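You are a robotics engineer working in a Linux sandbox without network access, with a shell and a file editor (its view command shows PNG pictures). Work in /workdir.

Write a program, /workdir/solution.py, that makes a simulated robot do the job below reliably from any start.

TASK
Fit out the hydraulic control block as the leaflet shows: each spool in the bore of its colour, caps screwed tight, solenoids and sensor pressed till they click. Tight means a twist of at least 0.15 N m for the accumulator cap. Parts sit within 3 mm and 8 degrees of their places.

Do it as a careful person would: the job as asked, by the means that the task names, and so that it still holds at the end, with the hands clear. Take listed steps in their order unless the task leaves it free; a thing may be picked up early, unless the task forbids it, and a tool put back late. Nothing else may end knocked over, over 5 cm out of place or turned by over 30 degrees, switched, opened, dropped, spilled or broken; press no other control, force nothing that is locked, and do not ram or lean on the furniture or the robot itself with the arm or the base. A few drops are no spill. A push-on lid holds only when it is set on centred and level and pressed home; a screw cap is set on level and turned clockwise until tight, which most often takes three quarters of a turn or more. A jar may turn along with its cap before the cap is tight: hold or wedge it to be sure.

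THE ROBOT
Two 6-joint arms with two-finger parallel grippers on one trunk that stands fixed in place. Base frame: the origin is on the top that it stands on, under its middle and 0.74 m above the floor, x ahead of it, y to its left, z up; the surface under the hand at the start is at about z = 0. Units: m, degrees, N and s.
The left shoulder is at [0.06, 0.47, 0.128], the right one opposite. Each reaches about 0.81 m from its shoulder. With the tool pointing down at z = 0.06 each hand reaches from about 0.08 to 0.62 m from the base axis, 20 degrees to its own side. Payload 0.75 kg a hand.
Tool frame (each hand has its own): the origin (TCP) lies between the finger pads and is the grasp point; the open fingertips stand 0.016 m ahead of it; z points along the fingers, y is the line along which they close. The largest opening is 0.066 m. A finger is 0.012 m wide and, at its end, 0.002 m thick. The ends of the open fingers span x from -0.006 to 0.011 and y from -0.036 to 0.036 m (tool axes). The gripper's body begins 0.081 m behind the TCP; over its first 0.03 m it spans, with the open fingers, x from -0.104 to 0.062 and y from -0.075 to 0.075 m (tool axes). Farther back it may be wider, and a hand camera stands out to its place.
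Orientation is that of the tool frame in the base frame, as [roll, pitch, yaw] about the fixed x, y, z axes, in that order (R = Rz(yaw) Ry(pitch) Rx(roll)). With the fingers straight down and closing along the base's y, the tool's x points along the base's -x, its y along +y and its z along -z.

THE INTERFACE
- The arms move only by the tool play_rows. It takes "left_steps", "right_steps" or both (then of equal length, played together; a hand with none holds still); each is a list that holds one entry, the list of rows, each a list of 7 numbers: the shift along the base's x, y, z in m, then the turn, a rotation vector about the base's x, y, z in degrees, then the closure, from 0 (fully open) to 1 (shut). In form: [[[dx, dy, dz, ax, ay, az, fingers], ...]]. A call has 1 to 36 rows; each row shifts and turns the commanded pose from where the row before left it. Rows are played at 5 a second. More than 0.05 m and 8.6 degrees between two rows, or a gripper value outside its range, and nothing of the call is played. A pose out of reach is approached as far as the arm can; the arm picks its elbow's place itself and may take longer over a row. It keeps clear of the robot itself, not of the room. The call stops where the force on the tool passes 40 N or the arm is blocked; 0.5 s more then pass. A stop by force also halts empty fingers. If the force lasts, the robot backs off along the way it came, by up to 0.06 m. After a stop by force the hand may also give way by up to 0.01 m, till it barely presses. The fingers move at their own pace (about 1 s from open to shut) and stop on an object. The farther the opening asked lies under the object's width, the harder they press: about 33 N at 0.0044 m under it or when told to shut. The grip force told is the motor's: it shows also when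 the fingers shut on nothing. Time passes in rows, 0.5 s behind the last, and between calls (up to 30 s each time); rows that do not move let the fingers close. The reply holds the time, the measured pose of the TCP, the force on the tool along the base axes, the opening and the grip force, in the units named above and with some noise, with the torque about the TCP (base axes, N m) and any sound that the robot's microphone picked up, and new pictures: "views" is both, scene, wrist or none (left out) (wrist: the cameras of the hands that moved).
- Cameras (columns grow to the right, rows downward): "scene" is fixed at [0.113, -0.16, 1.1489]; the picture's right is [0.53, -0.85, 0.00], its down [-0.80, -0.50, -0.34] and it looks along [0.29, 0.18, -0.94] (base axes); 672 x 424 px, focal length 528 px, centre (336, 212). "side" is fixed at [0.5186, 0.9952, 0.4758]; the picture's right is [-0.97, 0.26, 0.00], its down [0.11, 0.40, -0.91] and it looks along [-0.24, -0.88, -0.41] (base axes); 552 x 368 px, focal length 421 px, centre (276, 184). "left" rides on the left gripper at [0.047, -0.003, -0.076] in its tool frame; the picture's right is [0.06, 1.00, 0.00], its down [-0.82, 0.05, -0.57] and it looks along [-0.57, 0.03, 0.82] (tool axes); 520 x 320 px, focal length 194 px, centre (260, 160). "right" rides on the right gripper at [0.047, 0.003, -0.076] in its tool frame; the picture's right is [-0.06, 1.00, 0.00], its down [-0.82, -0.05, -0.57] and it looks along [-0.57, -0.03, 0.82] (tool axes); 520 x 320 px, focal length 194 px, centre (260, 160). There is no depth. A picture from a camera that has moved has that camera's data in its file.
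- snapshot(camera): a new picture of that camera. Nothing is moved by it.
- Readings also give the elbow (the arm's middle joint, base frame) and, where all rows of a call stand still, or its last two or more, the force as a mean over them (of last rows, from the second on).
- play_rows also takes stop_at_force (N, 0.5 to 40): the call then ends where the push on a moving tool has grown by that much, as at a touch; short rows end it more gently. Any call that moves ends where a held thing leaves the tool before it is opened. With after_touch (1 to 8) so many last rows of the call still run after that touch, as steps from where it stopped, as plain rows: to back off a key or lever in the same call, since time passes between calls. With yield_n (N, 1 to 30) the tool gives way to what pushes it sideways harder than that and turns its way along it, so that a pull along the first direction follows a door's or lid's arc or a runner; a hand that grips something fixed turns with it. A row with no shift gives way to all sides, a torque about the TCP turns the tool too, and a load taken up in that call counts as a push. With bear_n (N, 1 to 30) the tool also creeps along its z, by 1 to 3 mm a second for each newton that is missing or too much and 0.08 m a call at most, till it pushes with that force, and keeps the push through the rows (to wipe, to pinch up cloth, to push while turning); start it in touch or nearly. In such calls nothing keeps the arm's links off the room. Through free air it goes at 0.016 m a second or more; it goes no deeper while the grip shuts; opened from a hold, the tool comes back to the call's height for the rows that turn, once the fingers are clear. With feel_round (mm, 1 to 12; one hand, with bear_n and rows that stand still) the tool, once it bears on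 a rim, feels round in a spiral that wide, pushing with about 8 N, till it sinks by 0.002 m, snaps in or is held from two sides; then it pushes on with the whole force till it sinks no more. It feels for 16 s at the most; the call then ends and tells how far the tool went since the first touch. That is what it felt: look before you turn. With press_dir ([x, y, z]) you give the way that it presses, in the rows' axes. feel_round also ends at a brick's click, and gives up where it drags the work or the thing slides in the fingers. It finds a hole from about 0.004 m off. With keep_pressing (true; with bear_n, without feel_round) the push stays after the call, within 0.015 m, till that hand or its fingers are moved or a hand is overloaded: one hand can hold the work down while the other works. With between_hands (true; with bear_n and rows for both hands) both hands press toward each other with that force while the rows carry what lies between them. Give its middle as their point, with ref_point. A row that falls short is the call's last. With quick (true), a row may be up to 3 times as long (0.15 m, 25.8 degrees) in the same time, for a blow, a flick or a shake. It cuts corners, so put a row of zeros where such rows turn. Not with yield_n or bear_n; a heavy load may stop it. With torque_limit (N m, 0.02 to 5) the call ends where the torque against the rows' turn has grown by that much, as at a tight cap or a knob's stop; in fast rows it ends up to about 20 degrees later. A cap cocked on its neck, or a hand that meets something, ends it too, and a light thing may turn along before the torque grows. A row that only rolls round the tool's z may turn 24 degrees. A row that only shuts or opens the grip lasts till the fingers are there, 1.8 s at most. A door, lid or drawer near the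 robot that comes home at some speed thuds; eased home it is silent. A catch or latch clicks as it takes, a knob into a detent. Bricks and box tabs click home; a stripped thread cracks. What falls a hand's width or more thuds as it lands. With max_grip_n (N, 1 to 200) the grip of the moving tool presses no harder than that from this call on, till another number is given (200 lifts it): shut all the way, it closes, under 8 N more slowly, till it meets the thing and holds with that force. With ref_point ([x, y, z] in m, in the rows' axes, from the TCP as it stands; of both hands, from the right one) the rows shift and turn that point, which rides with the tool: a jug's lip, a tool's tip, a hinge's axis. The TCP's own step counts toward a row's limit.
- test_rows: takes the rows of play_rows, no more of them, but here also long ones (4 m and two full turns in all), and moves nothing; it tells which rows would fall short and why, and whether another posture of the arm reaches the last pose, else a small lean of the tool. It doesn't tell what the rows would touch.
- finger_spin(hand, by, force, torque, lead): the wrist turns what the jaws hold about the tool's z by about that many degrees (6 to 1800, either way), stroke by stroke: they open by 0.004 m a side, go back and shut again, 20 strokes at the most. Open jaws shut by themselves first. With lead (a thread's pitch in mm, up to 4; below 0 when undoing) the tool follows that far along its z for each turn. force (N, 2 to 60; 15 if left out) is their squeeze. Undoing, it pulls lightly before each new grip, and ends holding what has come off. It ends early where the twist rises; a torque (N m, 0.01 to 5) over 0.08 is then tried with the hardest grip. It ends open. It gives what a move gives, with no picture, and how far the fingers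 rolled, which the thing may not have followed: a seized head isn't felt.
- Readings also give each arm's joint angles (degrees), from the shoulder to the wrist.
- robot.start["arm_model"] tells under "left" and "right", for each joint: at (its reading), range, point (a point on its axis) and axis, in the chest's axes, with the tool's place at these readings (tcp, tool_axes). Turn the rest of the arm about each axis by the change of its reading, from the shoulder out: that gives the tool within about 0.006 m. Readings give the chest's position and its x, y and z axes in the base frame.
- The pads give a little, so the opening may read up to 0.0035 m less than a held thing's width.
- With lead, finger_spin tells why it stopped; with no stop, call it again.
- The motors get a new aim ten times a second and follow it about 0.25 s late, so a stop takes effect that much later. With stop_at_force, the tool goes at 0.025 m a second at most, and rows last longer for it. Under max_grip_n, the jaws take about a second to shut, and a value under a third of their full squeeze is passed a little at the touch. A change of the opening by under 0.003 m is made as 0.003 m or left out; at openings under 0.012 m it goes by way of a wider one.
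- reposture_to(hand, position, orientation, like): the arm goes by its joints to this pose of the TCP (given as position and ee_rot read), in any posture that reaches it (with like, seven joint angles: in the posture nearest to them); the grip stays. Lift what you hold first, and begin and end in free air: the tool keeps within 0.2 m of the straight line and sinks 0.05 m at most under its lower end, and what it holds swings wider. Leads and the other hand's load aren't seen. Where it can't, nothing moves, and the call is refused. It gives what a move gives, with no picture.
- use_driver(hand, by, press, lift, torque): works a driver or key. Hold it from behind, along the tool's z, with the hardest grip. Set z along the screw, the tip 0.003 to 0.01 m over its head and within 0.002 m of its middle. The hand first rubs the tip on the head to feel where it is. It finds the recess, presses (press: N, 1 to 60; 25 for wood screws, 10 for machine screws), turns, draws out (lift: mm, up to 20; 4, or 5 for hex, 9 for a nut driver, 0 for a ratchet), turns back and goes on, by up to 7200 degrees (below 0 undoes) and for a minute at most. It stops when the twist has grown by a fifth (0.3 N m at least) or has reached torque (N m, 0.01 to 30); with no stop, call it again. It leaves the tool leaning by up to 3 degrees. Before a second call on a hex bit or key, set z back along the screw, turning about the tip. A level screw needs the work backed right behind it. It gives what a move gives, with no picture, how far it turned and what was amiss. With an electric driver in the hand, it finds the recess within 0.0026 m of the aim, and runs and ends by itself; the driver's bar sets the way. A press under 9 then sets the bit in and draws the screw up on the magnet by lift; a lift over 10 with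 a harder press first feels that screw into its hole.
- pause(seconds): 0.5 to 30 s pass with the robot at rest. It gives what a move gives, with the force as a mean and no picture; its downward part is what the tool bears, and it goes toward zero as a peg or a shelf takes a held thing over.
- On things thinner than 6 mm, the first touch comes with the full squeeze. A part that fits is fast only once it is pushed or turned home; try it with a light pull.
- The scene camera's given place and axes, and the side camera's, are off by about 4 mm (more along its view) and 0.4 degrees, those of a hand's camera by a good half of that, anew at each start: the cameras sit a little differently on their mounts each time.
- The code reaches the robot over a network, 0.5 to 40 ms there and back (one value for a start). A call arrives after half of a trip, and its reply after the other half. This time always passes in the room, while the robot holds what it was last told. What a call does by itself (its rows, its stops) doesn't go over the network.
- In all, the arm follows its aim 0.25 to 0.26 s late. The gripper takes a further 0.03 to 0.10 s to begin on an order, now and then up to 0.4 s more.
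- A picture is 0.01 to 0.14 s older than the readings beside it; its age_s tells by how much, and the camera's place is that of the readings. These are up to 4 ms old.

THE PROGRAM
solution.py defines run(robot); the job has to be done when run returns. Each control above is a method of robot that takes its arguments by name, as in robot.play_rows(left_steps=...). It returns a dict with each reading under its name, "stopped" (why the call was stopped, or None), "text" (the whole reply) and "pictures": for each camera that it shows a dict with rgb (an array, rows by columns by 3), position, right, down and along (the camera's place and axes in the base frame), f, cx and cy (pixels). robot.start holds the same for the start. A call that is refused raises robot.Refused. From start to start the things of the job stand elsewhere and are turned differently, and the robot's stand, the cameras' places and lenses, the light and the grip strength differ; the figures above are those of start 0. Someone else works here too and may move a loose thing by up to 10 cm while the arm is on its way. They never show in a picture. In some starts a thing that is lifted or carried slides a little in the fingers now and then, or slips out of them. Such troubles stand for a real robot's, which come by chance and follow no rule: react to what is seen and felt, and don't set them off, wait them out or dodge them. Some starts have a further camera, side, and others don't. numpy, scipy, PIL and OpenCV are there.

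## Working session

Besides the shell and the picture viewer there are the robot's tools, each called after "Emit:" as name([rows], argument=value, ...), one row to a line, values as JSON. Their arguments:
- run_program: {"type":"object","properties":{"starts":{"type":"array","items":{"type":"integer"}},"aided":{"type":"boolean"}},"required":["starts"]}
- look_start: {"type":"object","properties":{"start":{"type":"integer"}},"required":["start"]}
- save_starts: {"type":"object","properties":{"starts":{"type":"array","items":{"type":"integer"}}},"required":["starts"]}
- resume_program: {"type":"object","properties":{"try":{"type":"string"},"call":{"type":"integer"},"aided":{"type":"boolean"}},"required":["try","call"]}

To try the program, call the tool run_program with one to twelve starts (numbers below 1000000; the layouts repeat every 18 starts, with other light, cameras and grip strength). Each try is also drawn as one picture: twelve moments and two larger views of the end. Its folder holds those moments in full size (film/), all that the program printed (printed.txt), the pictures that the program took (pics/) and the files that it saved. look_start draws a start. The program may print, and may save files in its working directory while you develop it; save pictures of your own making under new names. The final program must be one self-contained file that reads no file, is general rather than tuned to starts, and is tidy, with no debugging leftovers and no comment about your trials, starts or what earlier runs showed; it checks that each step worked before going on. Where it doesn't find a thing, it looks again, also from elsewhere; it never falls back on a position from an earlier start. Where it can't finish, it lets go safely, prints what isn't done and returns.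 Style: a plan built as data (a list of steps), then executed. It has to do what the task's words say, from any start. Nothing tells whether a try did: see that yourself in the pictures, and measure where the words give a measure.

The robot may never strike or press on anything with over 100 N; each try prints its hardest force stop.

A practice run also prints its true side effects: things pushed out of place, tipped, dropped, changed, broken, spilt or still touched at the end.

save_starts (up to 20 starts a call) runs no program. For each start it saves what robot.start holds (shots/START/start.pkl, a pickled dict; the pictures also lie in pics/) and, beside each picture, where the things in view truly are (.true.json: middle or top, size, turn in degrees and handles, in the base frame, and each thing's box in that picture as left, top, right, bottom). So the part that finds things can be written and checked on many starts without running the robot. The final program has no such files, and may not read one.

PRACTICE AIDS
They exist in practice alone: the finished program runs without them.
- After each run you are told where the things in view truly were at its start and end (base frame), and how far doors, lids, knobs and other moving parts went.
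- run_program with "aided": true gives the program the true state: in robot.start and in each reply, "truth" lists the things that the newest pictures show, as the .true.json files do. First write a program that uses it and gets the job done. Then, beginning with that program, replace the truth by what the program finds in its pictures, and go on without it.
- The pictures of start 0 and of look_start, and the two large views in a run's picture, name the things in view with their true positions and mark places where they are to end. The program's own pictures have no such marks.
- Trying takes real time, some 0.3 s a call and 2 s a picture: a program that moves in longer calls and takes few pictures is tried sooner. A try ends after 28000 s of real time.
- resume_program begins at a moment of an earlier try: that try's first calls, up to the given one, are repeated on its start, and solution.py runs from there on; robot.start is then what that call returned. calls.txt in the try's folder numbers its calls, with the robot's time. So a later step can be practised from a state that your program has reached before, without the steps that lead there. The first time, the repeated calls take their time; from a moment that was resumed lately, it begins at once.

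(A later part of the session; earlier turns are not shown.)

```bash
cd /workdir && cat src/f_colour.py src/h_find.py
```

```text
# ---------------------------------------------------------------- colours

BENCH_RGB = np.array([112.0, 124.0, 119.0])
LABELS = ("hidden", "bench", "tray", "white", "grey", "rough", "black", "red", "orange", "gold", "green", "teal", "blue")
HIDDEN, BENCH, TRAY, WHITE, GREY, ROUGH, BLACK = range(7)
# For each vivid colour: the range of its hue in degrees and the least strength of its tint.
HUES = {"red": (-14, 25, 80), "orange": (-50, -14, 100), "gold": (-105, -50, 100), "green": (-158, -115, 75),
        "teal": (-200, -158, 75), "blue": (80, 140, 75)}


def shades(rgb):
    """Red and blue against green in thousandths, and the log of the brightness against the bench's."""
    total = rgb.sum(-1) + 30
    return (1000 * (rgb[..., 0] - rgb[..., 1]) / total, 1000 * (rgb[..., 2] - rgb[..., 1]) / total,
            np.log(total / float(BENCH_RGB.sum() + 30)))


def bench_colour(view):
    """The bench's colour in this picture, or None if little of it shows."""
    rows, columns = view.rgb.shape[:2]
    pixels = np.stack(np.meshgrid(np.arange(0, columns, 4), np.arange(0, rows, 4)), -1).reshape(-1, 2)
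    x, y, _ = view.on_plane(pixels, 0).T
    rgb = sample(view.rgb, pixels)[view.sees(pixels) & (np.abs(x - 0.3) < 0.35) & (np.abs(y) < 0.62)].astype(float)
    red, blue, light = shades(rgb)
    rgb = rgb[(red < -12) & (red > -80) & (np.abs(blue + 15) < 40) & (light > -0.8)]
    return np.median(rgb, 0) if len(rgb) >= 100 else None


def colour_cast(views):
    """The bench's colour as one camera shows it."""
    colours = [colour for colour in map(bench_colour, views) if colour is not None]
    return np.median(colours, 0) if colours else BENCH_RGB


def roughness(rgb):
    """How much fine detail each pixel has around it, such as the turns of a spring."""
    grey = cv2.cvtColor(rgb, cv2.COLOR_RGB2GRAY)
    smooth = cv2.medianBlur(grey, 5)
    return cv2.GaussianBlur(cv2.absdiff(grey, smooth) / (smooth + np.float32(30)), (0, 0), 1.2)


def label_pixels(view, cast):
    """Gives each pixel of the view one of the LABELS."""
    own = bench_colour(view)
    level = BENCH_RGB.sum() / (cast if own is None else own).sum()
    balance = np.float32(BENCH_RGB / cast * cast.sum() / BENCH_RGB.sum())
    rgb = cv2.GaussianBlur(view.rgb.astype(np.float32), (0, 0), 0.6)
    unclipped = np.clip((252 - rgb.max(-1, keepdims=True)) / 17, 0, 1)
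    red, blue, light = shades(rgb * (1 + (balance - 1) * unclipped) * np.float32(level))
    free = np.ones(light.shape, bool) if view.free is None else view.free
    neutral = 0.6 * (red + 31) + 0.8 * (blue + 13)
    benchlike = (free & (np.hypot(red + 31, blue + 13) < 14)).astype(np.float32)
    around = cv2.blur(light * benchlike, (31, 31)) / (cv2.blur(benchlike, (31, 31)) + 0.01)
    labels = np.full(light.shape, BENCH, np.uint8)
    labels[(neutral > 16) | (np.abs(light - around) > 0.27) | (light > 0.55)] = GREY
    labels[(labels == GREY) & (light > 0.35)] = WHITE
    labels[(labels == GREY) & (light - around < -0.4)] = BLACK
    labels[(red > -14) & (blue < -17) & (light > -0.5)] = TRAY
    labels[roughness(view.rgb) > np.where(labels <= TRAY, 0.06, 0.04)] = ROUGH
    tint, hue = np.hypot(red + 12, blue + 12), np.degrees(np.arctan2(blue, red))
    for name, (low, high, least) in HUES.items():
        labels[(tint > least) & ((hue - low) % 360 < high - low)] = LABELS.index(name)
    view.labels = labels * free
    return view

# ---------------------------------------------------------------- finding parts

# How much each label speaks for a surface of a colour.
MATCH = {
    "red": dict(red=1, orange=0.3, grey=0.2, rough=0.2, black=0.3),
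    "orange": dict(orange=1, red=0.3, gold=0.3, grey=0.3, rough=0.4, black=0.6, bench=-0.6),
    "gold": dict(gold=1, orange=0.5, white=0.3, grey=0.3, rough=0.2, black=0.3),
    "green": dict(green=1, teal=0.2, grey=0.2, rough=0.2, black=0.3),
    "teal": dict(teal=1, green=0.2, grey=0.2, rough=0.2, black=0.3),
    "blue": dict(blue=1, grey=0.2, rough=0.2, black=0.3),
    "wire": dict(white=0, grey=0.4, rough=1, black=0.7, bench=-0.4),
    "steel": dict(white=0.3, grey=0.8, rough=0.8, black=0.9, bench=-0.4),
    "mesh": dict(white=0.7, grey=1, rough=0.9, black=0.9, bench=-0.5),
    "white": dict(white=1, grey=0.5, rough=0.3),
    "grey": dict(white=0, grey=1, rough=0.5, black=0.9),
    "black": dict(grey=0.6, rough=0.5, black=1, bench=-0.8)}
MATCH = {colour: np.float32([row.get(label, {"hidden": 0, "bench": -1}.get(label, -0.3)) for label in LABELS])
         for colour, row in MATCH.items()}


def hide_furniture(view, tall, trays, fitted=()):
    """Leaves labels only where loose parts can show; the trays count as bench."""
    labels, on_tray = view.labels, covered(view, [replace(tray, half=tray.half + 2 * MM) for tray in trays])
    labels[on_tray & (labels == WHITE)] = HIDDEN
    labels[on_tray & (labels == TRAY)] = BENCH
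    labels[labels == TRAY] = GREY
    labels[covered(view, [replace(solid, half=solid.half + MM) for solid in tall])] = HIDDEN
    for part in fitted:
        hide_part(view, part)
    return view


class Template:
    """Points of a part and of a rim around it, with what the labels of some views count for there."""

    def __init__(self, part, views, fineness=11):
        self.part, self.probes, kind = part, [], part.kind
        step = np.sqrt(2 * kind.radius * kind.length) / fineness
        count = int((np.hypot(kind.length / 2, kind.radius) + 5 * MM) / step)
        square = plane_grid(*[np.arange(-count, count + 1) * step] * 2, 0).reshape(-1, 3) @ rot_z(0.5)
        sides = np.array([MATCH[section[2]] for section in kind.sections])
        ends = sides if kind.ends is None else np.array([MATCH[kind.ends]] * len(sides))
        around = -np.maximum(np.maximum(sides, ends).max(0), 0) ** 2
        shares = np.array([min(1, 0.2 / np.linalg.norm(part.centre - view.position)) ** 2 for view in views])
        for view, share in zip(views, shares / shares.sum()):
            sight = part.centre - view.position
            rays = sight + square @ frame_about(unit(sight)).T
            far, section, on_end = part.cast(view.position, rays)
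            inner, outer = (part.cast(view.position, rays, swell)[0] for swell in (1 * MM, 4 * MM))
            face, rim = np.isfinite(far), np.isfinite(outer) & ~np.isfinite(inner)
            points = np.vstack([rays[face] * far[face, None], rays[rim] * (outer[rim, None] + 4 * MM / np.linalg.norm(sight))])
            worth = np.vstack([np.where(on_end[face, None], ends[section[face]], sides[section[face]]),
                               np.tile(around * 0.7 * face.sum() / max(rim.sum(), 1), (rim.sum(), 1))])
            self.probes.append((view, points - sight, worth, face.sum(), share * (step / MM) ** 2))
        self.area = sum(faces * weight for *_, faces, weight in self.probes)

    def scores(self, shifts, turns=None):
        """For each shift, with its turn about the middle: the area that fits, and the area that isn't hidden."""
        fitting, showing = 0.0, 0.0
        for view, points, worth, faces, weight in self.probes:
            points = points if turns is None else points @ turns.transpose(0, 2, 1)
            pixels = view.project(points + (self.part.centre + shifts)[:, None])
            labels = sample(view.labels, pixels, cv2.INTER_NEAREST, cv2.BORDER_CONSTANT)
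            fitting += weight * worth[np.arange(len(worth)), labels].sum(1)
            showing += weight * (labels[:, :faces] != HIDDEN).sum(1)
        return fitting, showing

    def score(self):
        fitting, showing = self.scores(np.zeros((1, 3)))
        return fitting[0], fitting[0] / (showing[0] + 0.1 * self.area)

    def worth(self, shifts, turns):
        return 60 * self.scores(shifts, turns)[0] / self.area


def refine(part, model, views, doubt, shift, turn):
    """The pose near the part's own at which its model fits the views best. `doubt` prices unlikely centres and axes."""
    rng = np.random.default_rng(0)
    spread = np.diag(np.array([shift, shift, shift, turn, turn, turn]) ** 2)
    for number in range(9):
        if number % 3 == 0:
            template, mean = model(part, views), np.zeros(6)
        tries = rng.multivariate_normal(mean, spread, 160, method="eigh")
        turns = Rotation.from_rotvec(np.cross(template.part.axis, tries[:, 3:])).as_matrix()
        value = template.worth(tries[:, :3], turns) - doubt(template.part.centre + tries[:, :3], turns @ template.part.axis)
        best = tries[np.argsort(-value)[:24]]
        spread = 0.7 * (best - mean).T @ (best - mean) / len(best) + 0.2 * spread
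        mean = best.mean(0)
        part = Part(part.kind, template.part.centre + mean[:3],
                    from_rotvec(np.cross(template.part.axis, mean[3:])) @ template.part.axis)
    return part


def surprise(miss, usual):
    """The price of a miss, which grows only slowly once it is far more than usual."""
    return 1.5 * np.log1p((miss / usual) ** 2)


def resting_doubt(part, trays):
    """Parts touch the bench and stand or lie flat, unless a tray bears them."""
    by_tray = any(tray.distance(part.centre * [1, 1, 0]) < part.kind.length / 2 for tray in trays)

    def doubt(centres, axes):
        gap, rise = centres[:, 2] - part.depth(axes[:, 2]), np.arcsin(np.clip(np.abs(axes[:, 2]), 0, 1))
        slant = np.minimum(rise, np.pi / 2 - rise)
        if by_tray:
            return surprise(gap, 2 * MM) + 0.5 * surprise(slant, 4 * DEG) + (np.maximum(gap - TRAY_TOP, -gap).clip(0) / MM) ** 2
        return (gap / (1.5 * MM)) ** 2 + (slant / (3 * DEG)) ** 2

    return doubt


def best_views(views, point, most=5):
    """The nearest views that show a point, from unlike directions."""
    star = point + np.vstack([np.zeros(3), np.eye(3), -np.eye(3)]) * 8 * MM
    shown = {view: (sample(view.labels, view.project(star), cv2.INTER_NEAREST, cv2.BORDER_CONSTANT) != HIDDEN).mean()
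             for view in views}
    chosen = []
    for view in sorted((v for v in views if shown[v] > 0.4), key=lambda v: np.linalg.norm(v.position - point) / shown[v]):
        if all(unit(view.position - point) @ unit(other.position - point) < np.cos(10 * DEG) for other in chosen):
            chosen.append(view)
    return chosen[:most]


def sightings(views, low, high):
    """The points just over the bench where the views agree that a small thing is, with the labels that show there."""
    points = plane_grid(*(np.arange(a - 0.05, b + 0.05, 2 * MM) for a, b in zip(low, high)), 10 * MM)
    votes = cv2.GaussianBlur(label_votes(views, points), (0, 0), 1.5)
    share = votes[..., WHITE:].sum(-1) / (votes.sum(-1) + 0.1)
    fullness = cv2.GaussianBlur(share, (0, 0), 2)
    no_bench = cv2.morphologyEx(np.uint8(votes[..., BENCH] < 0.4 * votes.sum(-1)), cv2.MORPH_OPEN, np.ones((35, 35)))
    peaks = (share > 0.45) & (fullness == cv2.dilate(fullness, np.ones((9, 9)))) & (no_bench == 0)
    peaks &= ((points[..., :2] > low) & (points[..., :2] < high)).all(-1)
    return list(zip(points[peaks], cv2.blur(votes, (7, 7))[peaks]))


def guesses(kind, point, views, trays):
    """The best fits of a kind near a point, standing and lying."""
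    span = np.linspace(-1, 1, 9) * max(9 * MM, 0.35 * kind.length)
    shifts = plane_grid(span, span, 0).reshape(-1, 3)

    def placed(axis):
        part = Part.resting(kind, *point[:2], axis)
        fitting, showing = Template(part, views, 7).scores(shifts)
        best = fitting.argmax()
        return fitting[best], fitting[best] / (showing[best] + 1), replace(part, centre=part.centre + shifts[best])

    standing = [UP] + [-UP] * (not kind.reversible)
    lying = [heading(a) for a in np.arange(0, 180 * len(standing), 22.5) * DEG]
    fits = [max(map(placed, axes), key=lambda fit: fit[0]) for axes in (standing, lying)]
    return [refine(part, Template, views, resting_doubt(part, trays), 2 * MM, 8 * DEG)
            for fitting, share, part in fits if share > 0.15 and fitting > 0.75 * max(fit[0] for fit in fits)]


def hide_part(view, part):
    view.labels[covered(view, [replace(solid, half=solid.half + MM) for solid in part.solids()])] = HIDDEN


def find_parts(views, low, high, trays, kinds=KINDS.values()):
    """The loose parts between two corners of the bench, each with the share of it that fits."""
    views = [replace(view, labels=view.labels.copy()) for view in views]
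    templates = []
    for point, votes in sightings(views, low, high):
        near = best_views(views, point)
        for kind in kinds if near else ():
            if max(MATCH[section[2]][WHITE:] @ votes[WHITE:] for section in kind.sections) > 0.35 * votes[WHITE:].sum():
                templates += [Template(part, near) for part in guesses(kind, point, near, trays)]
    found = []
    while templates:
        scores = [template.score() for template in templates]
        likely = [1.2 if t.part.axis[2] > 0.95 and not t.part.kind.lies else 1 for t in templates]
        best = int(np.argmax(np.multiply(likely, [max(share, 0) * fitting for fitting, share in scores])))
        part, share = templates.pop(best).part, scores[best][1]
        if share > 0.25:
            found.append((part, share))
            for view in views:
                hide_part(view, part)
            templates = [template for template in templates if not part.meets(template.part)]
    return found


def edge_points(part, eye):
    """Points on the edges of a part that show from a place, with the edges' directions there."""
    points, tangents, frame = [], [], frame_about(part.axis)
    sight = (eye - part.centre) @ frame
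    for low, high, radius in zip(part.kind.steps, part.kind.steps[1:], part.kind.radii):
        ring = np.array([heading(a) for a in np.arange(0, 2 * np.pi, 1.2 * MM / radius)])
        for height in (low, high):
            points.append(radius * ring + height * UP)
            tangents.append(np.cross(UP, ring))
        grazing = np.arccos(min(radius / np.hypot(*sight[:2]), 1))
        for side in (-1, 1) if grazing else ():
            heights = np.arange(low + 0.6 * MM, high, 1.2 * MM)[:, None]
            points.append(radius * heading(np.arctan2(sight[1], sight[0]) + side * grazing) + heights * UP)
            tangents.append(np.tile(UP, (len(heights), 1)))
    points, tangents = part.centre + np.vstack(points) @ frame.T, np.vstack(tangents) @ frame.T
    shows = part.cast(eye, points - eye, -0.1 * MM)[0] > 0.995
    return points[shows], tangents[shows]


class Edges:
    """The edges of a part in some views, with how sharply the pictures change across them nearby."""
    OFFSETS = np.arange(-14, 14.01, 0.25)

    def __init__(self, part, views):
        self.part, self.probes = part, []
        for view in views:
            points, tangents = edge_points(part, view.position)
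            pixels = view.project(points)
            along = view.project(points + MM * tangents) - pixels
            along /= np.linalg.norm(along, axis=1, keepdims=True) + 1e-9
            normals = along[:, ::-1] * [1, -1]
            lines = pixels[:, None] + self.OFFSETS[:, None] * normals[:, None]
            image = cv2.GaussianBlur(np.log(view.rgb.astype(np.float32) + 25), (0, 0), 0.6)
            change = sum(sample(image, lines + side * along[:, None] + step * normals[:, None]) * step
                         for side in (-1, 0, 1) for step in (-0.6, 0.6))
            sharp = np.linalg.norm(change, axis=-1).astype(np.float32)
            sharp = (sharp / (cv2.dilate(sharp, np.ones((1, 17))) + 0.15)) ** 2
            self.probes.append((view, points - part.centre, pixels, normals, np.where(view.sees(lines), sharp, 0.3)))

    def worth(self, shifts, turns):
        """For each shift, with its turn about the middle, how well the edges fit, up to 100."""
        total = 0.0
        for view, points, pixels, normals, sharp in self.probes:
            moved = view.project(points @ turns.transpose(0, 2, 1) + (self.part.centre + shifts)[:, None])
            columns = (((moved - pixels) * normals).sum(-1) - self.OFFSETS[0]) / 0.25
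            total += sample(sharp, np.stack([columns, np.broadcast_to(np.arange(len(points)), columns.shape)], -1)).mean(1)
        return 100 * total / len(self.probes)


def polish(part, views, trays):
    """The pose of a resting part made exact by its edges."""
    resting = resting_doubt(part, trays)

    def doubt(centres, axes):
        return (resting(centres, axes) + (np.linalg.norm(centres - part.centre, axis=1) / (1.5 * MM)) ** 2
                + (np.linalg.norm(axes - part.axis, axis=1) / (5 * DEG)) ** 2)

    return refine(part, Edges, views, doubt, MM, 2.5 * DEG)


def measure_held(held, view, camera):
    """A held part's pose in the tool frame, where the camera has this place, and how well its edges fit.

    The picture tells little of its distance, so that stays as it was unless the part has plainly slid."""
    view, sight = replace(view, position=camera[0], axes=camera[1]), unit((held.centre - camera[0]) * [1, 0, 1])
    ways = np.array([np.cross([0, 1, 0], sight), [0, 1, 0], sight])
    spans = np.arange(-7, 7.1, 0.7) * MM, np.array([-0.5, 0, 0.5]) * MM, np.arange(-8, 8.1, 2) * MM, np.arange(-27, 28, 3) * DEG
    part = held
    for scale in (1, 0.3, 0.1):
        tries = np.stack(np.meshgrid(*spans), -1).reshape(-1, 4) * [scale, scale ** 0.5, scale, scale]
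        shifts, turns = tries[:, :3] @ ways, Rotation.from_rotvec(tries[:, 3:] * [0, 1, 0]).as_matrix()
        centres, axes, fit = part.centre + shifts, turns @ part.axis, Edges(part, [view]).worth(shifts, turns)
        across, _, along = np.abs((centres - held.centre) @ ways.T).T
        doubt = ((centres[:, 1] / (0.6 * MM)) ** 2 + 2 * surprise(across, 1.5 * MM) + (along / np.maximum(MM, 0.7 * across)) ** 2
                 + 2 * surprise(np.cross(held.axis, axes)[:, 1], 2 * DEG))
        best = np.argmax(fit - doubt)
        part = Part(held.kind, centres[best], axes[best])
    return part, fit[best]
```

```bash
cd /workdir && cat dev.py build.py x1.py x2.py rl.py so.sh; cat src/b_block.py
```

```text
# ======== dev only
import pickle, base64, zlib, traceback
np.set_printoptions(precision=2,suppress=True,linewidth=200)
STATE=None;DEVPLAN=None
class Rec:
    """wraps the robot and logs all calls"""
    def __init__(s,robot): s.r=robot; s.start=robot.start; s.Refused=robot.Refused; s.log=[]; s.states={}
    def __getattr__(s,n):
        def f(**k):
            r=getattr(s.r,n)(**k)
            s.log.append((n,'',k,{**r,'pictures':{c:{a:b for a,b in p.items() if a!='rgb'} for c,p in r.get('pictures',{}).items()}}))
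            ex={a:b for a,b in r.items() if not a.startswith(('left_','right_','chest','left joints','right joints')) and a not in('text','pictures','truth','time_s','camera') and b}
            if ex and n!='snapshot': P('     !',n,str(ex)[:400])
            return r
        return f
    def save(s): pickle.dump((s.start,s.log),open('log.pkl','wb'));pickle.dump(s.states,open('states.pkl','wb'))
OUT=None;REC=None;T0=time.time()
def P(*a):
    global OUT
    OUT=OUT or open('out.txt','w');print('%4d'%len(REC.log),*a,file=OUT,flush=True)
def lean_of(h): return round(float(np.degrees(np.arctan2(-h.axis[0],-h.axis[2]))),1)
def last_truth(): return next((r.get('truth') for n,_,_,r in REC.log[::-1] if n=='snapshot'),None) or []
def truth_in_hand(arm,h):
    p,R=arm.pose;T=[t for t in last_truth() if h.kind.name in t['name']]
    if not T: return ''
    t=min(T,key=lambda t:np.linalg.norm(t['centre']-p));return 'true %s tilt %s (mine %.0f)'%((np.array(t['centre'])-p)@R*1e3,t.get('tilt'),np.degrees(np.arccos((R@h.axis)[2])))
def truth_near(arm,x):
    arm.look();return [(t['name'],((np.array(t['centre'])-x)*1e3).round(1).tolist(),t.get('tilt')) for t in last_truth() if 'centre' in t and np.hypot(*(t['centre']-x)[:2])<0.025]
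def block_check(cell,arm,bore):
    v=arm.look();f=fine_fix(v,cell.block)
    if f is None: return 'no fix'
    b=v.position+v.axes@f.axes.T@(BORES[bore]-f.position);return 'fix %d %s'%(f.points,(b-cell.mouth(bore))*1e3)
def dump(job):
    c=job.cell;so=lambda s:(s.centre,s.axes,s.half,s.rounding);pa=lambda p:(p.kind.name,p.centre,p.axis)
    return dict(steps=list(job.steps),block=c.block,tall=[so(s) for s in c.tall],trays=[so(s) for s in c.trays],casts=c.casts,loose=[(pa(p),s) for p,s in c.loose.items()],
      fitted={b:pa(p) for b,p in c.fitted.items()},arms=[(a.calibration.errors,a.calibration.mount,a.command,a.closure,dict(a.kinematics.__dict__)) for a in c.arms],cams=list(c.link.robot.start['pictures']))
def restore(job,d):
    c=job.cell;pa=lambda p:Part(KINDS[p[0]],*p[1:])
    job.steps=d['steps'];c.block=d['block'];c.tall=[Solid(*s) for s in d['tall']];c.trays=[Solid(*s) for s in d['trays']];c.casts=d['casts'];c.margin=12*MM
    c.loose={pa(p):s for p,s in d['loose']};c.fitted={b:pa(p) for b,p in d['fitted'].items()}
    for a,(e,m,cmd,cl,k) in zip(c.arms,d['arms']): a.kinematics.__dict__.update(k);a.calibration.set(e);a.calibration.mount=m;a.command=cmd;a.closure=cl
def checkpoint(job):
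    REC.states[len(REC.log)]=dump(job);P('==',job.steps[0],'t%.0f real%.0f'%(job.cell.link.reply['time_s'],time.time()-T0));REC.save()
def run(robot):
    global REC
    REC=Rec(robot)
    if STATE:
        d,s0=pickle.loads(zlib.decompress(base64.b64decode(STATE)));REC.start={**s0,**{k:v for k,v in robot.start.items() if k not in('pictures','arm_model')}}
    try:
        job=Job(REC,DEVPLAN or PLAN)
        if STATE: restore(job,d);job.steps=list(DEVPLAN or job.steps)
        else: job.cell.prepare()
        experiment(job)
    except Exception: P(traceback.format_exc()[-1200:]);print('EXC')
    finally: REC.save()
def experiment(job): job.work()
"""build.py [--final] [--from RUN CALL] tails..."""
import sys,glob,pickle,base64,zlib,numpy as np
a=sys.argv[1:];src=''.join(open(f).read() for f in sorted(glob.glob('src/*.py')))
if a[:1]==['--final']: src=''.join(l for l in src.splitlines(True) if not l.rstrip().endswith('# dev'))
else:
    src+=open('dev.py').read()
    if a[:1]==['--from']:
        d=pickle.load(open(f'runs/{a[1]}/states.pkl','rb'))[int(a[2])];s0=pickle.load(open(f'runs/{a[1]}/log.pkl','rb'))[0]
        s0={'arm_model':s0['arm_model'],'pictures':{c:{**p,'rgb':np.zeros((2,2,3),'u1')} for c,p in s0['pictures'].items()}}
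        src+='STATE=%r\n'%base64.b64encode(zlib.compress(pickle.dumps((d,s0))));a=a[3:]
    for f in a: src+=open(f).read()
open('solution.py','w').write(src)
compile(src,'solution.py','exec')
DEVPLAN=[s for s in PLAN if s[2]=='left accumulator' and s[1]=='cap']+[s for s in PLAN if s[2] in('red','green') and s[1]=='solenoid']
_enter=Job.enter
def enter(self,stance,mouth,offset):
    ok=_enter(self,stance,mouth,offset);return ok or stance.held.moved(*stance.arm.pose).point(0)[2]<mouth[2]-0.0022
Job.enter=enter
_pick=Job.pick
def pick(self,part,take):
    h=_pick(self,part,take)
    if h is not None:
        for k in range(3):
            self.measured(take.arm,h);P('   gap',take.arm.gap)
            if k<2: self.cell.link.call('pause',seconds=10)
    return h
Job.pick=pick
def experiment(job):
    for a in job.cell.arms: a.command=None
    job.work()
def experiment(job):
    cell=job.cell;rng=np.random.default_rng(0);foot=np.array([0.003,0,0.026])
    for a in cell.arms:
        a.command=None;n=0
        while n<8:
            m=cell.mouth(rng.choice(list(BORES)))+UP*0.02;R=tool_axes(rng.uniform(-3,3),rng.choice([0,0,20,45])*DEG)
            q=a.solve(m-R@foot,R)
            if q is None or strain(q,R)>2 or a.solve(m-R@foot+UP*0.025,R) is None: continue
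            n+=1;q1=a.swung(q,foot,m[2]+0.012)[0];q0=a.swung(q,foot,m[2]+0.03)[0]
            def where(): p,A=a.pose;return (p+A@foot-m)*1e3
            cell.travel(a,q0);P(a.hand,(q/DEG).round(),'r%.2f'%np.hypot(*(m-a.kinematics.shoulder)[:2]),'z %.1f'%(where()[2]-30))
            a.swing(foot,m[2]+0.012);z=where()[2]-12
            a.centre(foot,m);z2=where()[2]-12;a.swing(foot,m[2]);w=where();a.swing(foot,m[2]-0.005);P('   z %.1f %.1f'%(z,z2),w,where()+[0,0,5])
"""offline helpers for runs made with dev.py"""
exec(open('/workdir/t_dbg.py').read().split("if __name__=='__main__':\n    ims")[0])
exec(open('/workdir/dev.py').read().split("def run(robot)")[0])
from PIL import Image
def P(*a): print(*a)
class Run:
    def __init__(s,name):
        s.dir=glob.glob(f'/workdir/runs/{name}*')[0];s.start,s.log=pickle.load(open(s.dir+'/log.pkl','rb'));s.states=pickle.load(open(s.dir+'/states.pkl','rb'))
        s.files=sorted(glob.glob(s.dir+'/pics/*.png'))
    def job(s,call):
        class R: start=s.start;Refused=KeyError
        j=Job(R,PLAN);k=max([k for k in s.states if k<=call] or [min(s.states)]);restore(j,s.states[k]);j.cell.link.reply=s.reply(call);return j
    def reply(s,call): return next((r for n,_,_,r in s.log[:call][::-1] if 'left_position' in r),s.start)
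    def snaps(s,a=0,b=9999): return [i+1 for i,(n,_,k,r) in enumerate(s.log) if n=='snapshot' and k['camera'] in HANDS and a<=i+1<=b]
    def pic(s,call):
        h=s.log[call-1][2]['camera'];o=[i for i in s.snaps() if s.log[i-1][2]['camera']==h];F=[f for f in s.files if f.endswith(f'_{h}.png')]
        F.sort(key=lambda f:int(f.split('/')[-1].split('_')[0]));return np.array(Image.open(F[len(F)-len(o)+o.index(call)]).convert('RGB'))
    def view(s,call,job=None):
        j=job or s.job(call);n,_,k,r=s.log[call-1];h=k['camera'];a=j.cell.arms[HANDS.index(h)];j.cell.link.reply=s.reply(call)
        j.cell.link.call=lambda *x,**y:{'pictures':{h:{**r['pictures'][h],'rgb':s.pic(call)}}}
        v=j.cell.labelled(a.look());v.arm=a;v.job=j;v.truth=r.get('truth');return v

def zoom(v,parts,c=None,size=240,r=0.028):
    c=parts[0].centre if c is None else c;u=v.project(c);k=size/2/(v.f*r/((c-v.position)@v.axes[:,2]))
    g=(np.stack(np.meshgrid(np.arange(size),np.arange(size)),-1)-size/2)/k+u
    im=(255*(sample(np.ascontiguousarray(v.rgb),g,cv2.INTER_CUBIC)/255)**0.7).astype('u1')
    for p,col in zip(parts,[(255,0,255),(0,255,255),(255,255,0)]*9):
        for x in (v.project(edge_points(p,v.position)[0])-u)*k+size/2: cv2.circle(im,tuple((x*8).astype(int).tolist()),5,col,-1,cv2.LINE_AA,3)
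    return im
#!/bin/bash
# so.sh RUN [from] [to]
awk -v a=${2:-0} -v b=${3:-99999} '!($1 ~ /^[0-9]+$/) || ($1>=a && $1<=b)' runs/$1*/out.txt | sed "s/np.float64//g; s/array//g; s/  */ /g; s/; the commanded pose is now the measured one.*//" | cut -c1-${W:-260}

# ---------------------------------------------------------------- the block

BLOCK_TOP = 76 * MM
BLOCK_HALF = np.array([55, 105]) * MM
RING_RADIUS = 17 * MM
COLOURS = ("red", "green", "blue", "gold")
BORES = {name: np.array([x * MM, y * MM, BLOCK_TOP]) for name, x, y in (
    ("red", 27.5, 75), ("green", 27.5, 25), ("blue", 27.5, -25), ("gold", 27.5, -75),
    ("left accumulator", -27.5, 75), ("strainer", -27.5, 25), ("sensor", -27.5, -25),
    ("right accumulator", -27.5, -75))}


def on_block(block, local):
    """Base coordinates of points given in the frame of a block that stands at (x, y, yaw)."""
    return np.asarray(local) @ rot_z(block[2]).T + [block[0], block[1], 0]


def ring_tints(rgb):
    """How strongly each pixel shows the red, green, blue and gold of the rings."""
    r, g, b = np.moveaxis(rgb.astype(np.float32), -1, 0)
    tints = [r - np.maximum(g, b) - 0.7 * np.abs(g - b), g - np.maximum(r, b), b - np.maximum(r, g),
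             np.minimum(r, g) - b - 0.7 * np.abs(r - g)]
    return [np.clip((t - 12) / 25, 0, 1) for t in tints]


def ring_scores(view, xs, ys):
    """For each colour, how well a ring centred on each grid point fits the picture."""
    step = xs[1] - xs[0]
    grid = np.stack([*np.meshgrid(xs, ys, indexing="ij"), np.full((len(xs), len(ys)), BLOCK_TOP)], -1)
    pixels = view.project(grid)
    seen = view.sees(pixels)
    span = np.arange(-26 * MM, 26.1 * MM, step)
    radius = np.hypot(*np.meshgrid(span, span))
    band = (np.abs(radius - RING_RADIUS) < 2.6 * MM).astype(np.float32)
    rest = ((radius < 12 * MM) | ((radius > 22 * MM) & (radius < 26 * MM))).astype(np.float32)
    kernel = band / band.sum() - 1.5 * rest / rest.sum()
    return [cv2.filter2D(sample(t, pixels) * seen, -1, kernel) for t in ring_tints(view.rgb)]


def find_block(view):
    """The block's (x, y, yaw) from its row of coloured rings, or None if they don't show."""
    step = 2 * MM
    xs, ys = np.arange(0.1, 0.7, step), np.arange(-0.4, 0.4, step)
    scores = [np.clip(cv2.dilate(s, np.ones((3, 3))), 0, 0.4) for s in ring_scores(view, xs, ys)]
    best = (0, None)
    for yaw in np.arange(-180, 180, 2) * DEG:
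        shifts = [on_block((0, 0, yaw), BORES[c])[:2] / step for c in COLOURS]
        stack = np.array([cv2.warpAffine(s, np.float32([[1, 0, -dy], [0, 1, -dx]]), s.shape[::-1])
                          for s, (dx, dy) in zip(scores, shifts)])
        total = np.sqrt(stack).sum(0)
        i, j = np.unravel_index(total.argmax(), total.shape)
        if total[i, j] > best[0] and (stack[:, i, j] > 0.08).sum() >= 3:
            best = (total[i, j], np.array([xs[i], ys[j], yaw]))
    return best[1]


def ring_centres(view, block):
    """(block point, pixel) for the middle of each ring that shows near where it is expected."""
    step = 1.5 * MM
    xs, ys = (np.arange(-0.15, 0.15, step) + c for c in block[:2])
    found = []
    for colour, score in zip(COLOURS, ring_scores(view, xs, ys)):
        x, y, _ = on_block(block, BORES[colour])
        score = score * (np.hypot(*np.meshgrid(xs - x, ys - y, indexing="ij")) < 0.05)
        i, j = np.unravel_index(score.argmax(), score.shape)
        if score[i, j] > 0.22:
            found.append((BORES[colour], view.project([xs[i], ys[j], BLOCK_TOP])))
    return found


def block_edges(view, block, reach):
    """Points of the rings and of the top's outline with the pixels where they show.

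    Each is looked for across its line, up to `reach` from where it is expected.
    Returns block points, pixels, the lines' normals in the picture and weights."""
    angles = np.arange(0, 360, 9) * DEG
    radial = np.stack([np.cos(angles), np.sin(angles), 0 * angles], -1)
    points = [BORES[c] + RING_RADIUS * radial for c in COLOURS]
    normals = [radial] * 4
    for axis in (0, 1):
        along = np.arange(-BLOCK_HALF[1 - axis] + 0.01, BLOCK_HALF[1 - axis] - 0.009, 0.005)
        for sign in (-1, 1):
            side = np.full((len(along), 3), BLOCK_TOP)
            side[:, axis], side[:, 1 - axis] = sign * BLOCK_HALF[axis], along
            points.append(side)
            normals.append(np.tile(sign * np.eye(3)[axis], (len(along), 1)))
    points, normals = np.vstack(points), np.vstack(normals)
    step, half = 0.2 * MM, 16
    offsets = np.arange(-round(reach / step) - half, round(reach / step) + half + 1) * step
    pixels = view.project(on_block(block, points[:, None] + offsets[:, None] * normals[:, None]))
    seen = view.sees(pixels).all(1)
    rgb = sample(view.rgb.astype(np.float32), pixels)
    tints = ring_tints(rgb)
    span = np.arange(-half, half + 1) * step
    ridge = np.exp(-0.5 * (span / (1.5 * MM)) ** 2) * (1 - (span / (1.5 * MM)) ** 2)
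    ridge -= ridge.mean()
    edge = -span * np.exp(-0.5 * (span / (0.7 * MM)) ** 2)
    kept = []
    for i in np.flatnonzero(seen):
        ring = i // len(angles)
        kernel = -ridge if ring < 4 else edge
        response = np.correlate(rgb[i].min(1), kernel / np.abs(kernel).sum() * 2)
        k = response.argmax()
        if not 0 < k < len(response) - 1 or response[k] < 20:
            continue
        if ring < 4 and tints[ring][i, k + half] < 0.3:
            continue
        a, b, c = response[k - 1:k + 2]
        offset = offsets[k + half] + step * 0.5 * (a - c) / (a - 2 * b + c)
        spot = points[i] + offset * normals[i]
        here, beside = view.project(on_block(block, [spot, spot + MM * np.cross(UP, normals[i])]))
        tangent = unit(beside - here)
        kept.append([*points[i], *here, tangent[1], -tangent[0], 1.0 if ring < 4 else 0.4])
    kept = np.array(kept).reshape(-1, 8)
    return kept[:, :3], kept[:, 3:5], kept[:, 5:7], kept[:, 7]
```

```bash
cd /workdir && ls runs | tail -30; ./so.sh 019 0 180 | head -90; cat src/c_calib.py src/g_bench.py
```

```text
002_start0
003_start0
004_start0
004_start10
004_start13
004_start16
004_start5
004_start7
005_start7
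006_start0
007_start0
008_start0
009_start1
009_start10
009_start13
009_start16
009_start4
009_start5
009_start7
009_start9
010_start0
011_start1
012_start0
013_start0
014_start0
015_start0
016_start0
017_start0
018_start0
019_start0
 0 == ('set on', 'cap', 'left accumulator') t282 real0
 0 plan ('right', ([ 520., -223., 9.]), 10.0, (4.6), ([0.26, 0.08, 0.01]))
 7 found cap [ 520. -221. 10.] z1.00 s0.80
 7 plan ('right', ([ 520., -221., 10.]), 10.0, (4.6), ([0.26, 0.08, 0.01]))
 10 last look 0.76 polish [-0.01 -0.06 -0.24] [-0.33 1.11 0. ]
 12 grip: miss [0.07 0.37 1.59] gap 0.0289
 14 held [ 3.49 0. 18.17] 10.0 -> [ 3.75 -0.38 18.29] 9.4 fit 35 
 14 gap 0.0289
 16 held [ 3.49 0. 18.17] 10.0 -> [ 3.75 -0.34 18.29] 9.4 fit 35 
 16 gap 0.0289
 18 held [ 3.49 0. 18.17] 10.0 -> [ 3.75 -0.38 18.29] 9.4 fit 34 
 18 gap 0.0289
 20 held [ 3.49 0. 18.17] 10.0 -> [ 3.03 -0.27 18.84] 10.3 fit 31 
 23 plan ('left', ([260., 80., 10.]), -20.0, (0.2), None)
 29 found cap [260. 79. 10.] z1.00 s0.57
 29 plan ('left', ([260., 79., 10.]), -20.0, (0.2), None)
 32 last look 0.27 polish [ 0.04 0.22 -0.25] [ 0.16 0.07 -0. ]
 34 grip: miss [ 0.52 -0.51 1.54] gap 0.0289
 36 held [ 2.9 -0. 17.1] -20.1 -> [ 2.34 0. 18.16] -20.1 fit 42 true [ 4.81 0.58 18.34] tilt 0 (mine 0)
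 36 gap 0.0289
 38 held [ 2.9 -0. 17.1] -20.1 -> [ 2.34 0. 18.16] -20.1 fit 42 true [ 4.85 0.53 18.96] tilt 0 (mine 0)
 38 gap 0.0289
 40 held [ 2.9 -0. 17.1] -20.1 -> [ 2.34 0. 18.16] -20.1 fit 42 true [ 4.35 1.08 18.22] tilt 0 (mine 0)
 40 gap 0.0289
 42 held [ 2.9 -0. 17.1] -20.1 -> [ 3.09 0. 17.18] -20.1 fit 42 true [ 2.66 1.86 17.15] tilt 0 (mine 0)
 47 down 5.0 [ 0.76 0.25 -1.37] [-0.9, 1.1, -0.9]
 48 down 5.0 [ 0.76 0.35 -1.37] [-4.6, 5.3, -1.5]
 49 down 5.0 [ 0.7 0.25 -1.44] [-1.0, 0.8, 4.8]
 52 held [ 3.09 0. 17.18] -20.1 -> [ 2.53 -0.12 18.25] -19.5 fit 41 true [ 2.28 1.46 19.61] tilt 1 (mine 0)
 55 down 5.0 [ 0.66 0.35 -0.59] [4.3, -3.7, 7.5]
 56 down 5.0 [ 0.62 0.31 -0.58] [-1.6, 3.3, 2.9]
 57 down 5.0 [ 0.61 0.36 -0.57] [-0.8, 0.8, 7.1]
 60 held [ 2.53 -0.12 18.25] -19.5 -> [ 2.22 -0.12 20.96] -19.2 fit 37 true [ 1.46 2.04 23.95] tilt 1 (mine 0)
 62 held [ 2.22 -0.12 20.96] -19.2 -> [ 1.93 -0.12 22.14] -19.2 fit 41 true [ 0.78 1.84 23.94] tilt 1 (mine 0)
 64 down 5.0 [ 1.45 -2.17 0.62] [-4.4, 5.2, -0.2]
 65 down 5.0 [ 1.39 -1.89 0.46] [0.1, 0.8, 5.5]
 66 down 5.0 [ 1.32 -1.81 0.5 ] [-3.1, 3.4, 4.6]
 69 held [ 1.93 -0.12 22.14] -19.2 -> [ 1.68 -0.12 22.69] -19.2 fit 42 true [ 0.21 2.29 23.75] tilt 5 (mine 0)
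 71 down 5.0 [-0.66 1.31 -0.86] [7.3, -7.7, 9.0]
 72 down 5.0 [-0.56 1.31 -0.86] [-7.3, 9.4, -3.3]
 73 down 5.0 [-0.62 1.39 -0.92] [0.3, 0.4, 8.1]
 74 ! play_rows {'stopped': 'stopped in row 4 (left hand): the held thing left the tool
 74 TROUBLE the left arm was stopped: stopped in row 4 (left hand): the held thing left the tool
 89 found gold spool [251. 23. 17.] z1.00 s0.85; valve spring [269. 143. 10.] z1.00 s0.89
 105 found 
 105 == ('set on', 'cap', 'left accumulator') t547 real507
 105 plan None
 165 found solenoid [149. -65. 15.] z-0.00 s0.64; red spool [505. 417. 17.] z1.00 s0.89; solenoid [ 501. -332. 14.] z-0.01 s0.59; solenoid [ 481. -137. 15.] z-0.05 s0.58; sensor [495. 119. 10.] z0.02 s0.81; gold spool [252. 23. 17.] z1.00 s0.84; strainer [ 469
 165 plan ('left', ([512., 16., 9.]), -30.0, (1.1), None)
 170 found cap [513. 16. 9.] z1.00 s0.71
 170 plan ('left', ([513., 16., 9.]), -30.0, (1.1), None)
 174 last look 0.05
 174 plan ('left', ([513., 16., 9.]), -30.0, (1.1), None)
 180 found cap [512. 16. 9.] z1.00 s0.73
 180 plan ('left', ([512., 16., 9.]), -30.0, (1.2), None)
 File "solution.py", line 1893, in run
 experiment(job)
 ~~~~~~~~~~^^^^^
 File "solution.py", line 1914, in experiment
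 job.work()
 ~~~~~~~~^^
 File "solution.py", line 1831, in work
 self.actions[action](KINDS[name], bore)
 ~~~~~~~~~~~~~~~~~~~~^^^^^^^^^^^^^^^^^^^
 File "solution.py", line 1765, in set_on
 stance = self.insert(kind, bore)
 File "solution.py", line 1742, in insert
 arm, held = self.fetch(kind, bore)
 ~~~~~~~~~~^^^^^^^^^^^^
 File "solution.py", line 1720, in fetch
 raise Trouble(f"no {kind.name} could be taken")
<run_path>.Trouble: no cap could be taken


# ---------------------------------------------------------------- calibration

class Calibration:
    """Where an arm and its camera truly are.

    The errors are the joints' offsets, the shift and turn of the camera's mount, and the shift and tilt of the arm's foot."""
    SPREAD = np.array([2.5 * DEG] * 6 + [2.5 * MM] * 3 + [0.25 * DEG] * 3 + [3 * MM, 3 * MM, 1.2 * MM] + [0.35 * DEG] * 2)

    def __init__(self, kinematics, tool_pose, view):
        position, axes = tool_pose
        self.kinematics = kinematics
        self.mount = axes.T @ (view.position - position), axes.T @ view.axes
        self.set(np.zeros(len(self.SPREAD)))

    def set(self, errors):
        self.errors = errors
        self.tilt = from_rotvec([*errors[15:], 0])
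        self.shift = errors[12:15] + self.kinematics.shoulder - self.tilt @ self.kinematics.shoulder

    def chain(self, joints):
        """The true elbow, wrist and TCP positions and the tool's axes at these joint readings."""
        *points, axes = self.kinematics.chain(joints + self.errors[:6])
        return *(np.array(points) @ self.tilt.T + self.shift), self.tilt @ axes

    def tool(self, joints):
        return self.chain(joints)[2:]

    def joints(self, position, axes):
        """The joint readings that put the tool at a true pose, or None."""
        q = self.kinematics.inverse((position - self.shift) @ self.tilt, self.tilt.T @ axes)
        return None if q is None else q - self.errors[:6]

    def camera(self, position, axes):
        return (position + axes @ (self.mount[0] + self.errors[6:9]),
                axes @ self.mount[1] @ from_rotvec(self.errors[9:12]))

    def locate(self, view):
        view.position, view.axes = self.camera(*self.tool(view.joints))
        return view

    def prepare(self, view, margin=2.5):
        """Gives a hand camera's view its true place and masks the fingers, with a margin in pixels."""
        view.free = finger_mask(view, *self.camera(np.zeros(3), np.eye(3)), margin)
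        return self.locate(view)


@dataclass
class Fix:
    """A camera's pose in the block's frame as one picture shows it; `root` weighs a miss of that pose."""
    view: View
    position: np.ndarray
    axes: np.ndarray
    root: np.ndarray
    points: int


def resect(view, block, points, pixels, normals, weights, noise):
    """Fits the camera's pose to block points that show at the given pixels, across the given normals."""
    back = rot_z(-block[2])
    position, axes = back @ (view.position - [block[0], block[1], 0]), back @ view.axes
    loose = np.diag([1 / 0.05 ** 2] * 3 + [1 / 0.2 ** 2] * 3)
    for width in (30, 10, 4, 2, 2, 2):
        arms = points - position
        local = arms @ axes
        flat = local[:, :2] / local[:, 2:]
        miss = ((view.f * flat + view.centre - pixels) * normals).sum(1)
        slope = np.c_[normals, -(normals * flat).sum(1)] * view.f / local[:, 2:] @ axes.T
        jacobian = np.c_[-slope, np.cross(slope, arms)]
        trust = (weights / noise) ** 2 / (1 + (miss / noise / width) ** 2)
        information = jacobian.T * trust @ jacobian + loose
        step = -np.linalg.solve(information, jacobian.T @ (trust * miss))
        position, axes = position + step[:3], from_rotvec(step[3:]) @ axes
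    reading = np.diag([(0.2 * MM) ** 2] * 3 + [(0.05 * DEG) ** 2] * 3)
    root = np.linalg.cholesky(np.linalg.inv(np.linalg.inv(information) + reading)).T
    return Fix(view, position, axes, root, int((np.abs(miss) < 2 * noise).sum()))


def rough_fix(view, block):
    found = ring_centres(view, block)
    if len(found) < 3:
        return None
    points, pixels = (np.repeat(column, 2, axis=0) for column in zip(*found))
    return resect(view, block, points, pixels, np.tile(np.eye(2), (len(found), 1)), 1.0, 1.5)


def fine_fix(view, block, reach=2.5 * MM):
    edges = block_edges(view, block, reach)
    return resect(view, block, *edges, 0.3) if len(edges[0]) >= 30 else None


def adjust(calibrations, block, fixes):
    """Fits both arms' errors and the block's pose to the fixes. Returns that pose and each fix's miss."""
    spread = np.r_[Calibration.SPREAD, Calibration.SPREAD, 0.02, 0.02, 5 * DEG]

    def unpack(x):
        for hand, errors in zip(HANDS, np.split((x * spread)[:-3], 2)):
            calibrations[hand].set(errors)
        return block + (x * spread)[-3:]

    def misses(x):
        *middle, yaw = unpack(x)
        back, rows = rot_z(-yaw), []
        for fix in fixes:
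            view = calibrations[fix.view.hand].locate(fix.view)
            turn = cv2.Rodrigues(back @ view.axes @ fix.axes.T)[0].ravel()
            rows.append(fix.root @ np.r_[back @ (view.position - [*middle, 0]) - fix.position, turn])
        return np.array(rows)

    x = np.r_[calibrations["left"].errors, calibrations["right"].errors, 0, 0, 0] / spread
    for width in (1000, 10, 4):
        trust = 1 / np.sqrt(1 + (misses(x) ** 2).sum(1, keepdims=True) / width ** 2)
        x = least_squares(lambda y: np.r_[(misses(y) * trust).ravel(), y], x, max_nfev=4).x
    return unpack(x), np.linalg.norm(misses(x), axis=1)


def calibrate(calibrations, block, views):
    """Calibrates the arms on pictures of the block. Returns its pose, the fixes and their misses."""
    for measure, margin in ((rough_fix, 6), (rough_fix, 6), (lambda v, b: fine_fix(v, b, 4 * MM), 10), (fine_fix, 5)):
        fixes = [measure(calibrations[view.hand].prepare(view, margin), block) for view in views]
        fixes = [fix for fix in fixes if fix is not None]
        if not fixes:
            return block, [], np.zeros(0)
        block, misses = adjust(calibrations, block, fixes)
    return block, fixes, misses


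# ---------------------------------------------------------------- the furniture

TRAY_HALF, TRAY_TOP = np.array([88, 117]) * MM, 12 * MM


def plane_grid(xs, ys, height):
    return np.stack([*np.meshgrid(xs, ys, indexing="ij"), np.full((len(xs), len(ys)), height)], -1)


def label_votes(views, points):
    """For each point of a grid, how strongly the views show each label there. Near views count more."""
    votes = np.zeros((points[..., 0].size, len(LABELS)), np.float32)
    for view in views:
        labels = sample(view.labels, view.project(points), cv2.INTER_NEAREST, cv2.BORDER_CONSTANT)
        votes[np.arange(len(votes)), labels.ravel()] += 0.25 ** 2 / ((points - view.position) ** 2).sum(-1).ravel()
    votes[:, HIDDEN] = 0.02
    return votes.reshape(*points.shape[:-1], -1)


def patches(mask, width, points):
    """The grid points of each patch of the mask that is at least so many cells wide, the largest first."""
    count, index = cv2.connectedComponents(cv2.morphologyEx(mask.astype(np.uint8), cv2.MORPH_OPEN, np.ones((width, width))))
    return sorted((points[index == i] for i in range(1, count)), key=len, reverse=True)


def leaflet_solid(x, y, yaw, width):
    """The leaflet, which leans back from the middle of its lower edge."""
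    axes, half = rot_z(yaw) @ rot_y(30 * DEG), np.array([0.04, width / 2, 0.16])
    return Solid(np.array([x, y, 0]) + axes @ (half * [1, 0, 1]), axes, half)


def find_trays(views, block):
    """The two trays, which lie square beside the block."""
    step = 1.5 * MM
    local = plane_grid(np.arange(-0.2, 0.2, step), np.arange(-0.52, 0.52, step), TRAY_TOP)
    votes = label_votes(views, on_block(block, local))
    share = (votes[..., TRAY] - votes[..., BENCH]) / votes.sum(-1)
    fit = cv2.blur(share, tuple(np.round(2 * TRAY_HALF[::-1] / step).astype(int) | 1))
    best = [np.where(side * local[..., 1] > 0.2, fit, -1).argmax() for side in (1, -1)]
    return [Solid.standing(*on_block(block, local.reshape(-1, 3)[i])[:2], block[2], TRAY_HALF, TRAY_TOP)
            for i in best if fit.flat[i] > 0.3]


def find_backdrop(views, block):
    """The leaflet with the wall behind it, and the bins, as far as they show."""
    points = plane_grid(np.arange(0.1, 0.42, 3 * MM) + block[0], np.arange(-0.75, 0.75, 3 * MM), 0)
    votes = label_votes(views, points)
    votes[..., BENCH] *= 3
    labels, solids = votes.argmax(-1), []
    for patch in patches(labels > BLACK, 14, points):
        low, high = patch.min(0) - 0.01, patch.max(0) + 0.01
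        solids.append(Solid.standing(*(low + high)[:2] / 2, 0, (high - low)[:2] / 2, 0.085))
    paper = (labels > BENCH) & (labels <= BLACK) & (np.abs(points[..., 1] - block[1]) < 0.42) & (points[..., 0] < block[0] + 0.35)
    for patch in patches(paper, 14, points)[:1]:
        ys = np.unique(patch[:, 1])
        front = np.array([patch[patch[:, 1] == y, 0].min() for y in ys])
        half = len(ys) // 2
        slope = np.median((front[-half:] - front[:half]) / (ys[-half:] - ys[:half]))
        x = np.median(front - slope * (ys - ys.mean()))
        solids += [leaflet_solid(x - 2 * MM, ys.mean(), -np.arctan(slope), np.ptp(ys) + 0.02),
                   Solid.standing(x + 0.3, 0, 0, (0.1, 1), 0.6)]
    return solids


def block_solids(block):
    """The block, the clamps and the plate of its fixture."""
    return [Solid.standing(*block, BLOCK_HALF, BLOCK_TOP), Solid.standing(*block, BLOCK_HALF + 11 * MM, 28 * MM),
            Solid.standing(*block, BLOCK_HALF + (15 * MM, 17 * MM), 10 * MM)]


def robot_solids(shoulders):
    """The trunk and the feet of the arms."""
    solids = [Solid.standing(0, 0, 0, (0.05, 0.05), 0.05, 0.05), Solid.standing(0, 0, 0, (0.03, 0.03), 1.0, 0.03)]
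    for x, y, _ in shoulders:
        solids += [Solid.standing(x, y, 0, (0.112, 0.112), 0.02, 0.1), Solid.standing(x, y, 0, (0.07, 0.07), 0.16, 0.07)]
    return solids
```

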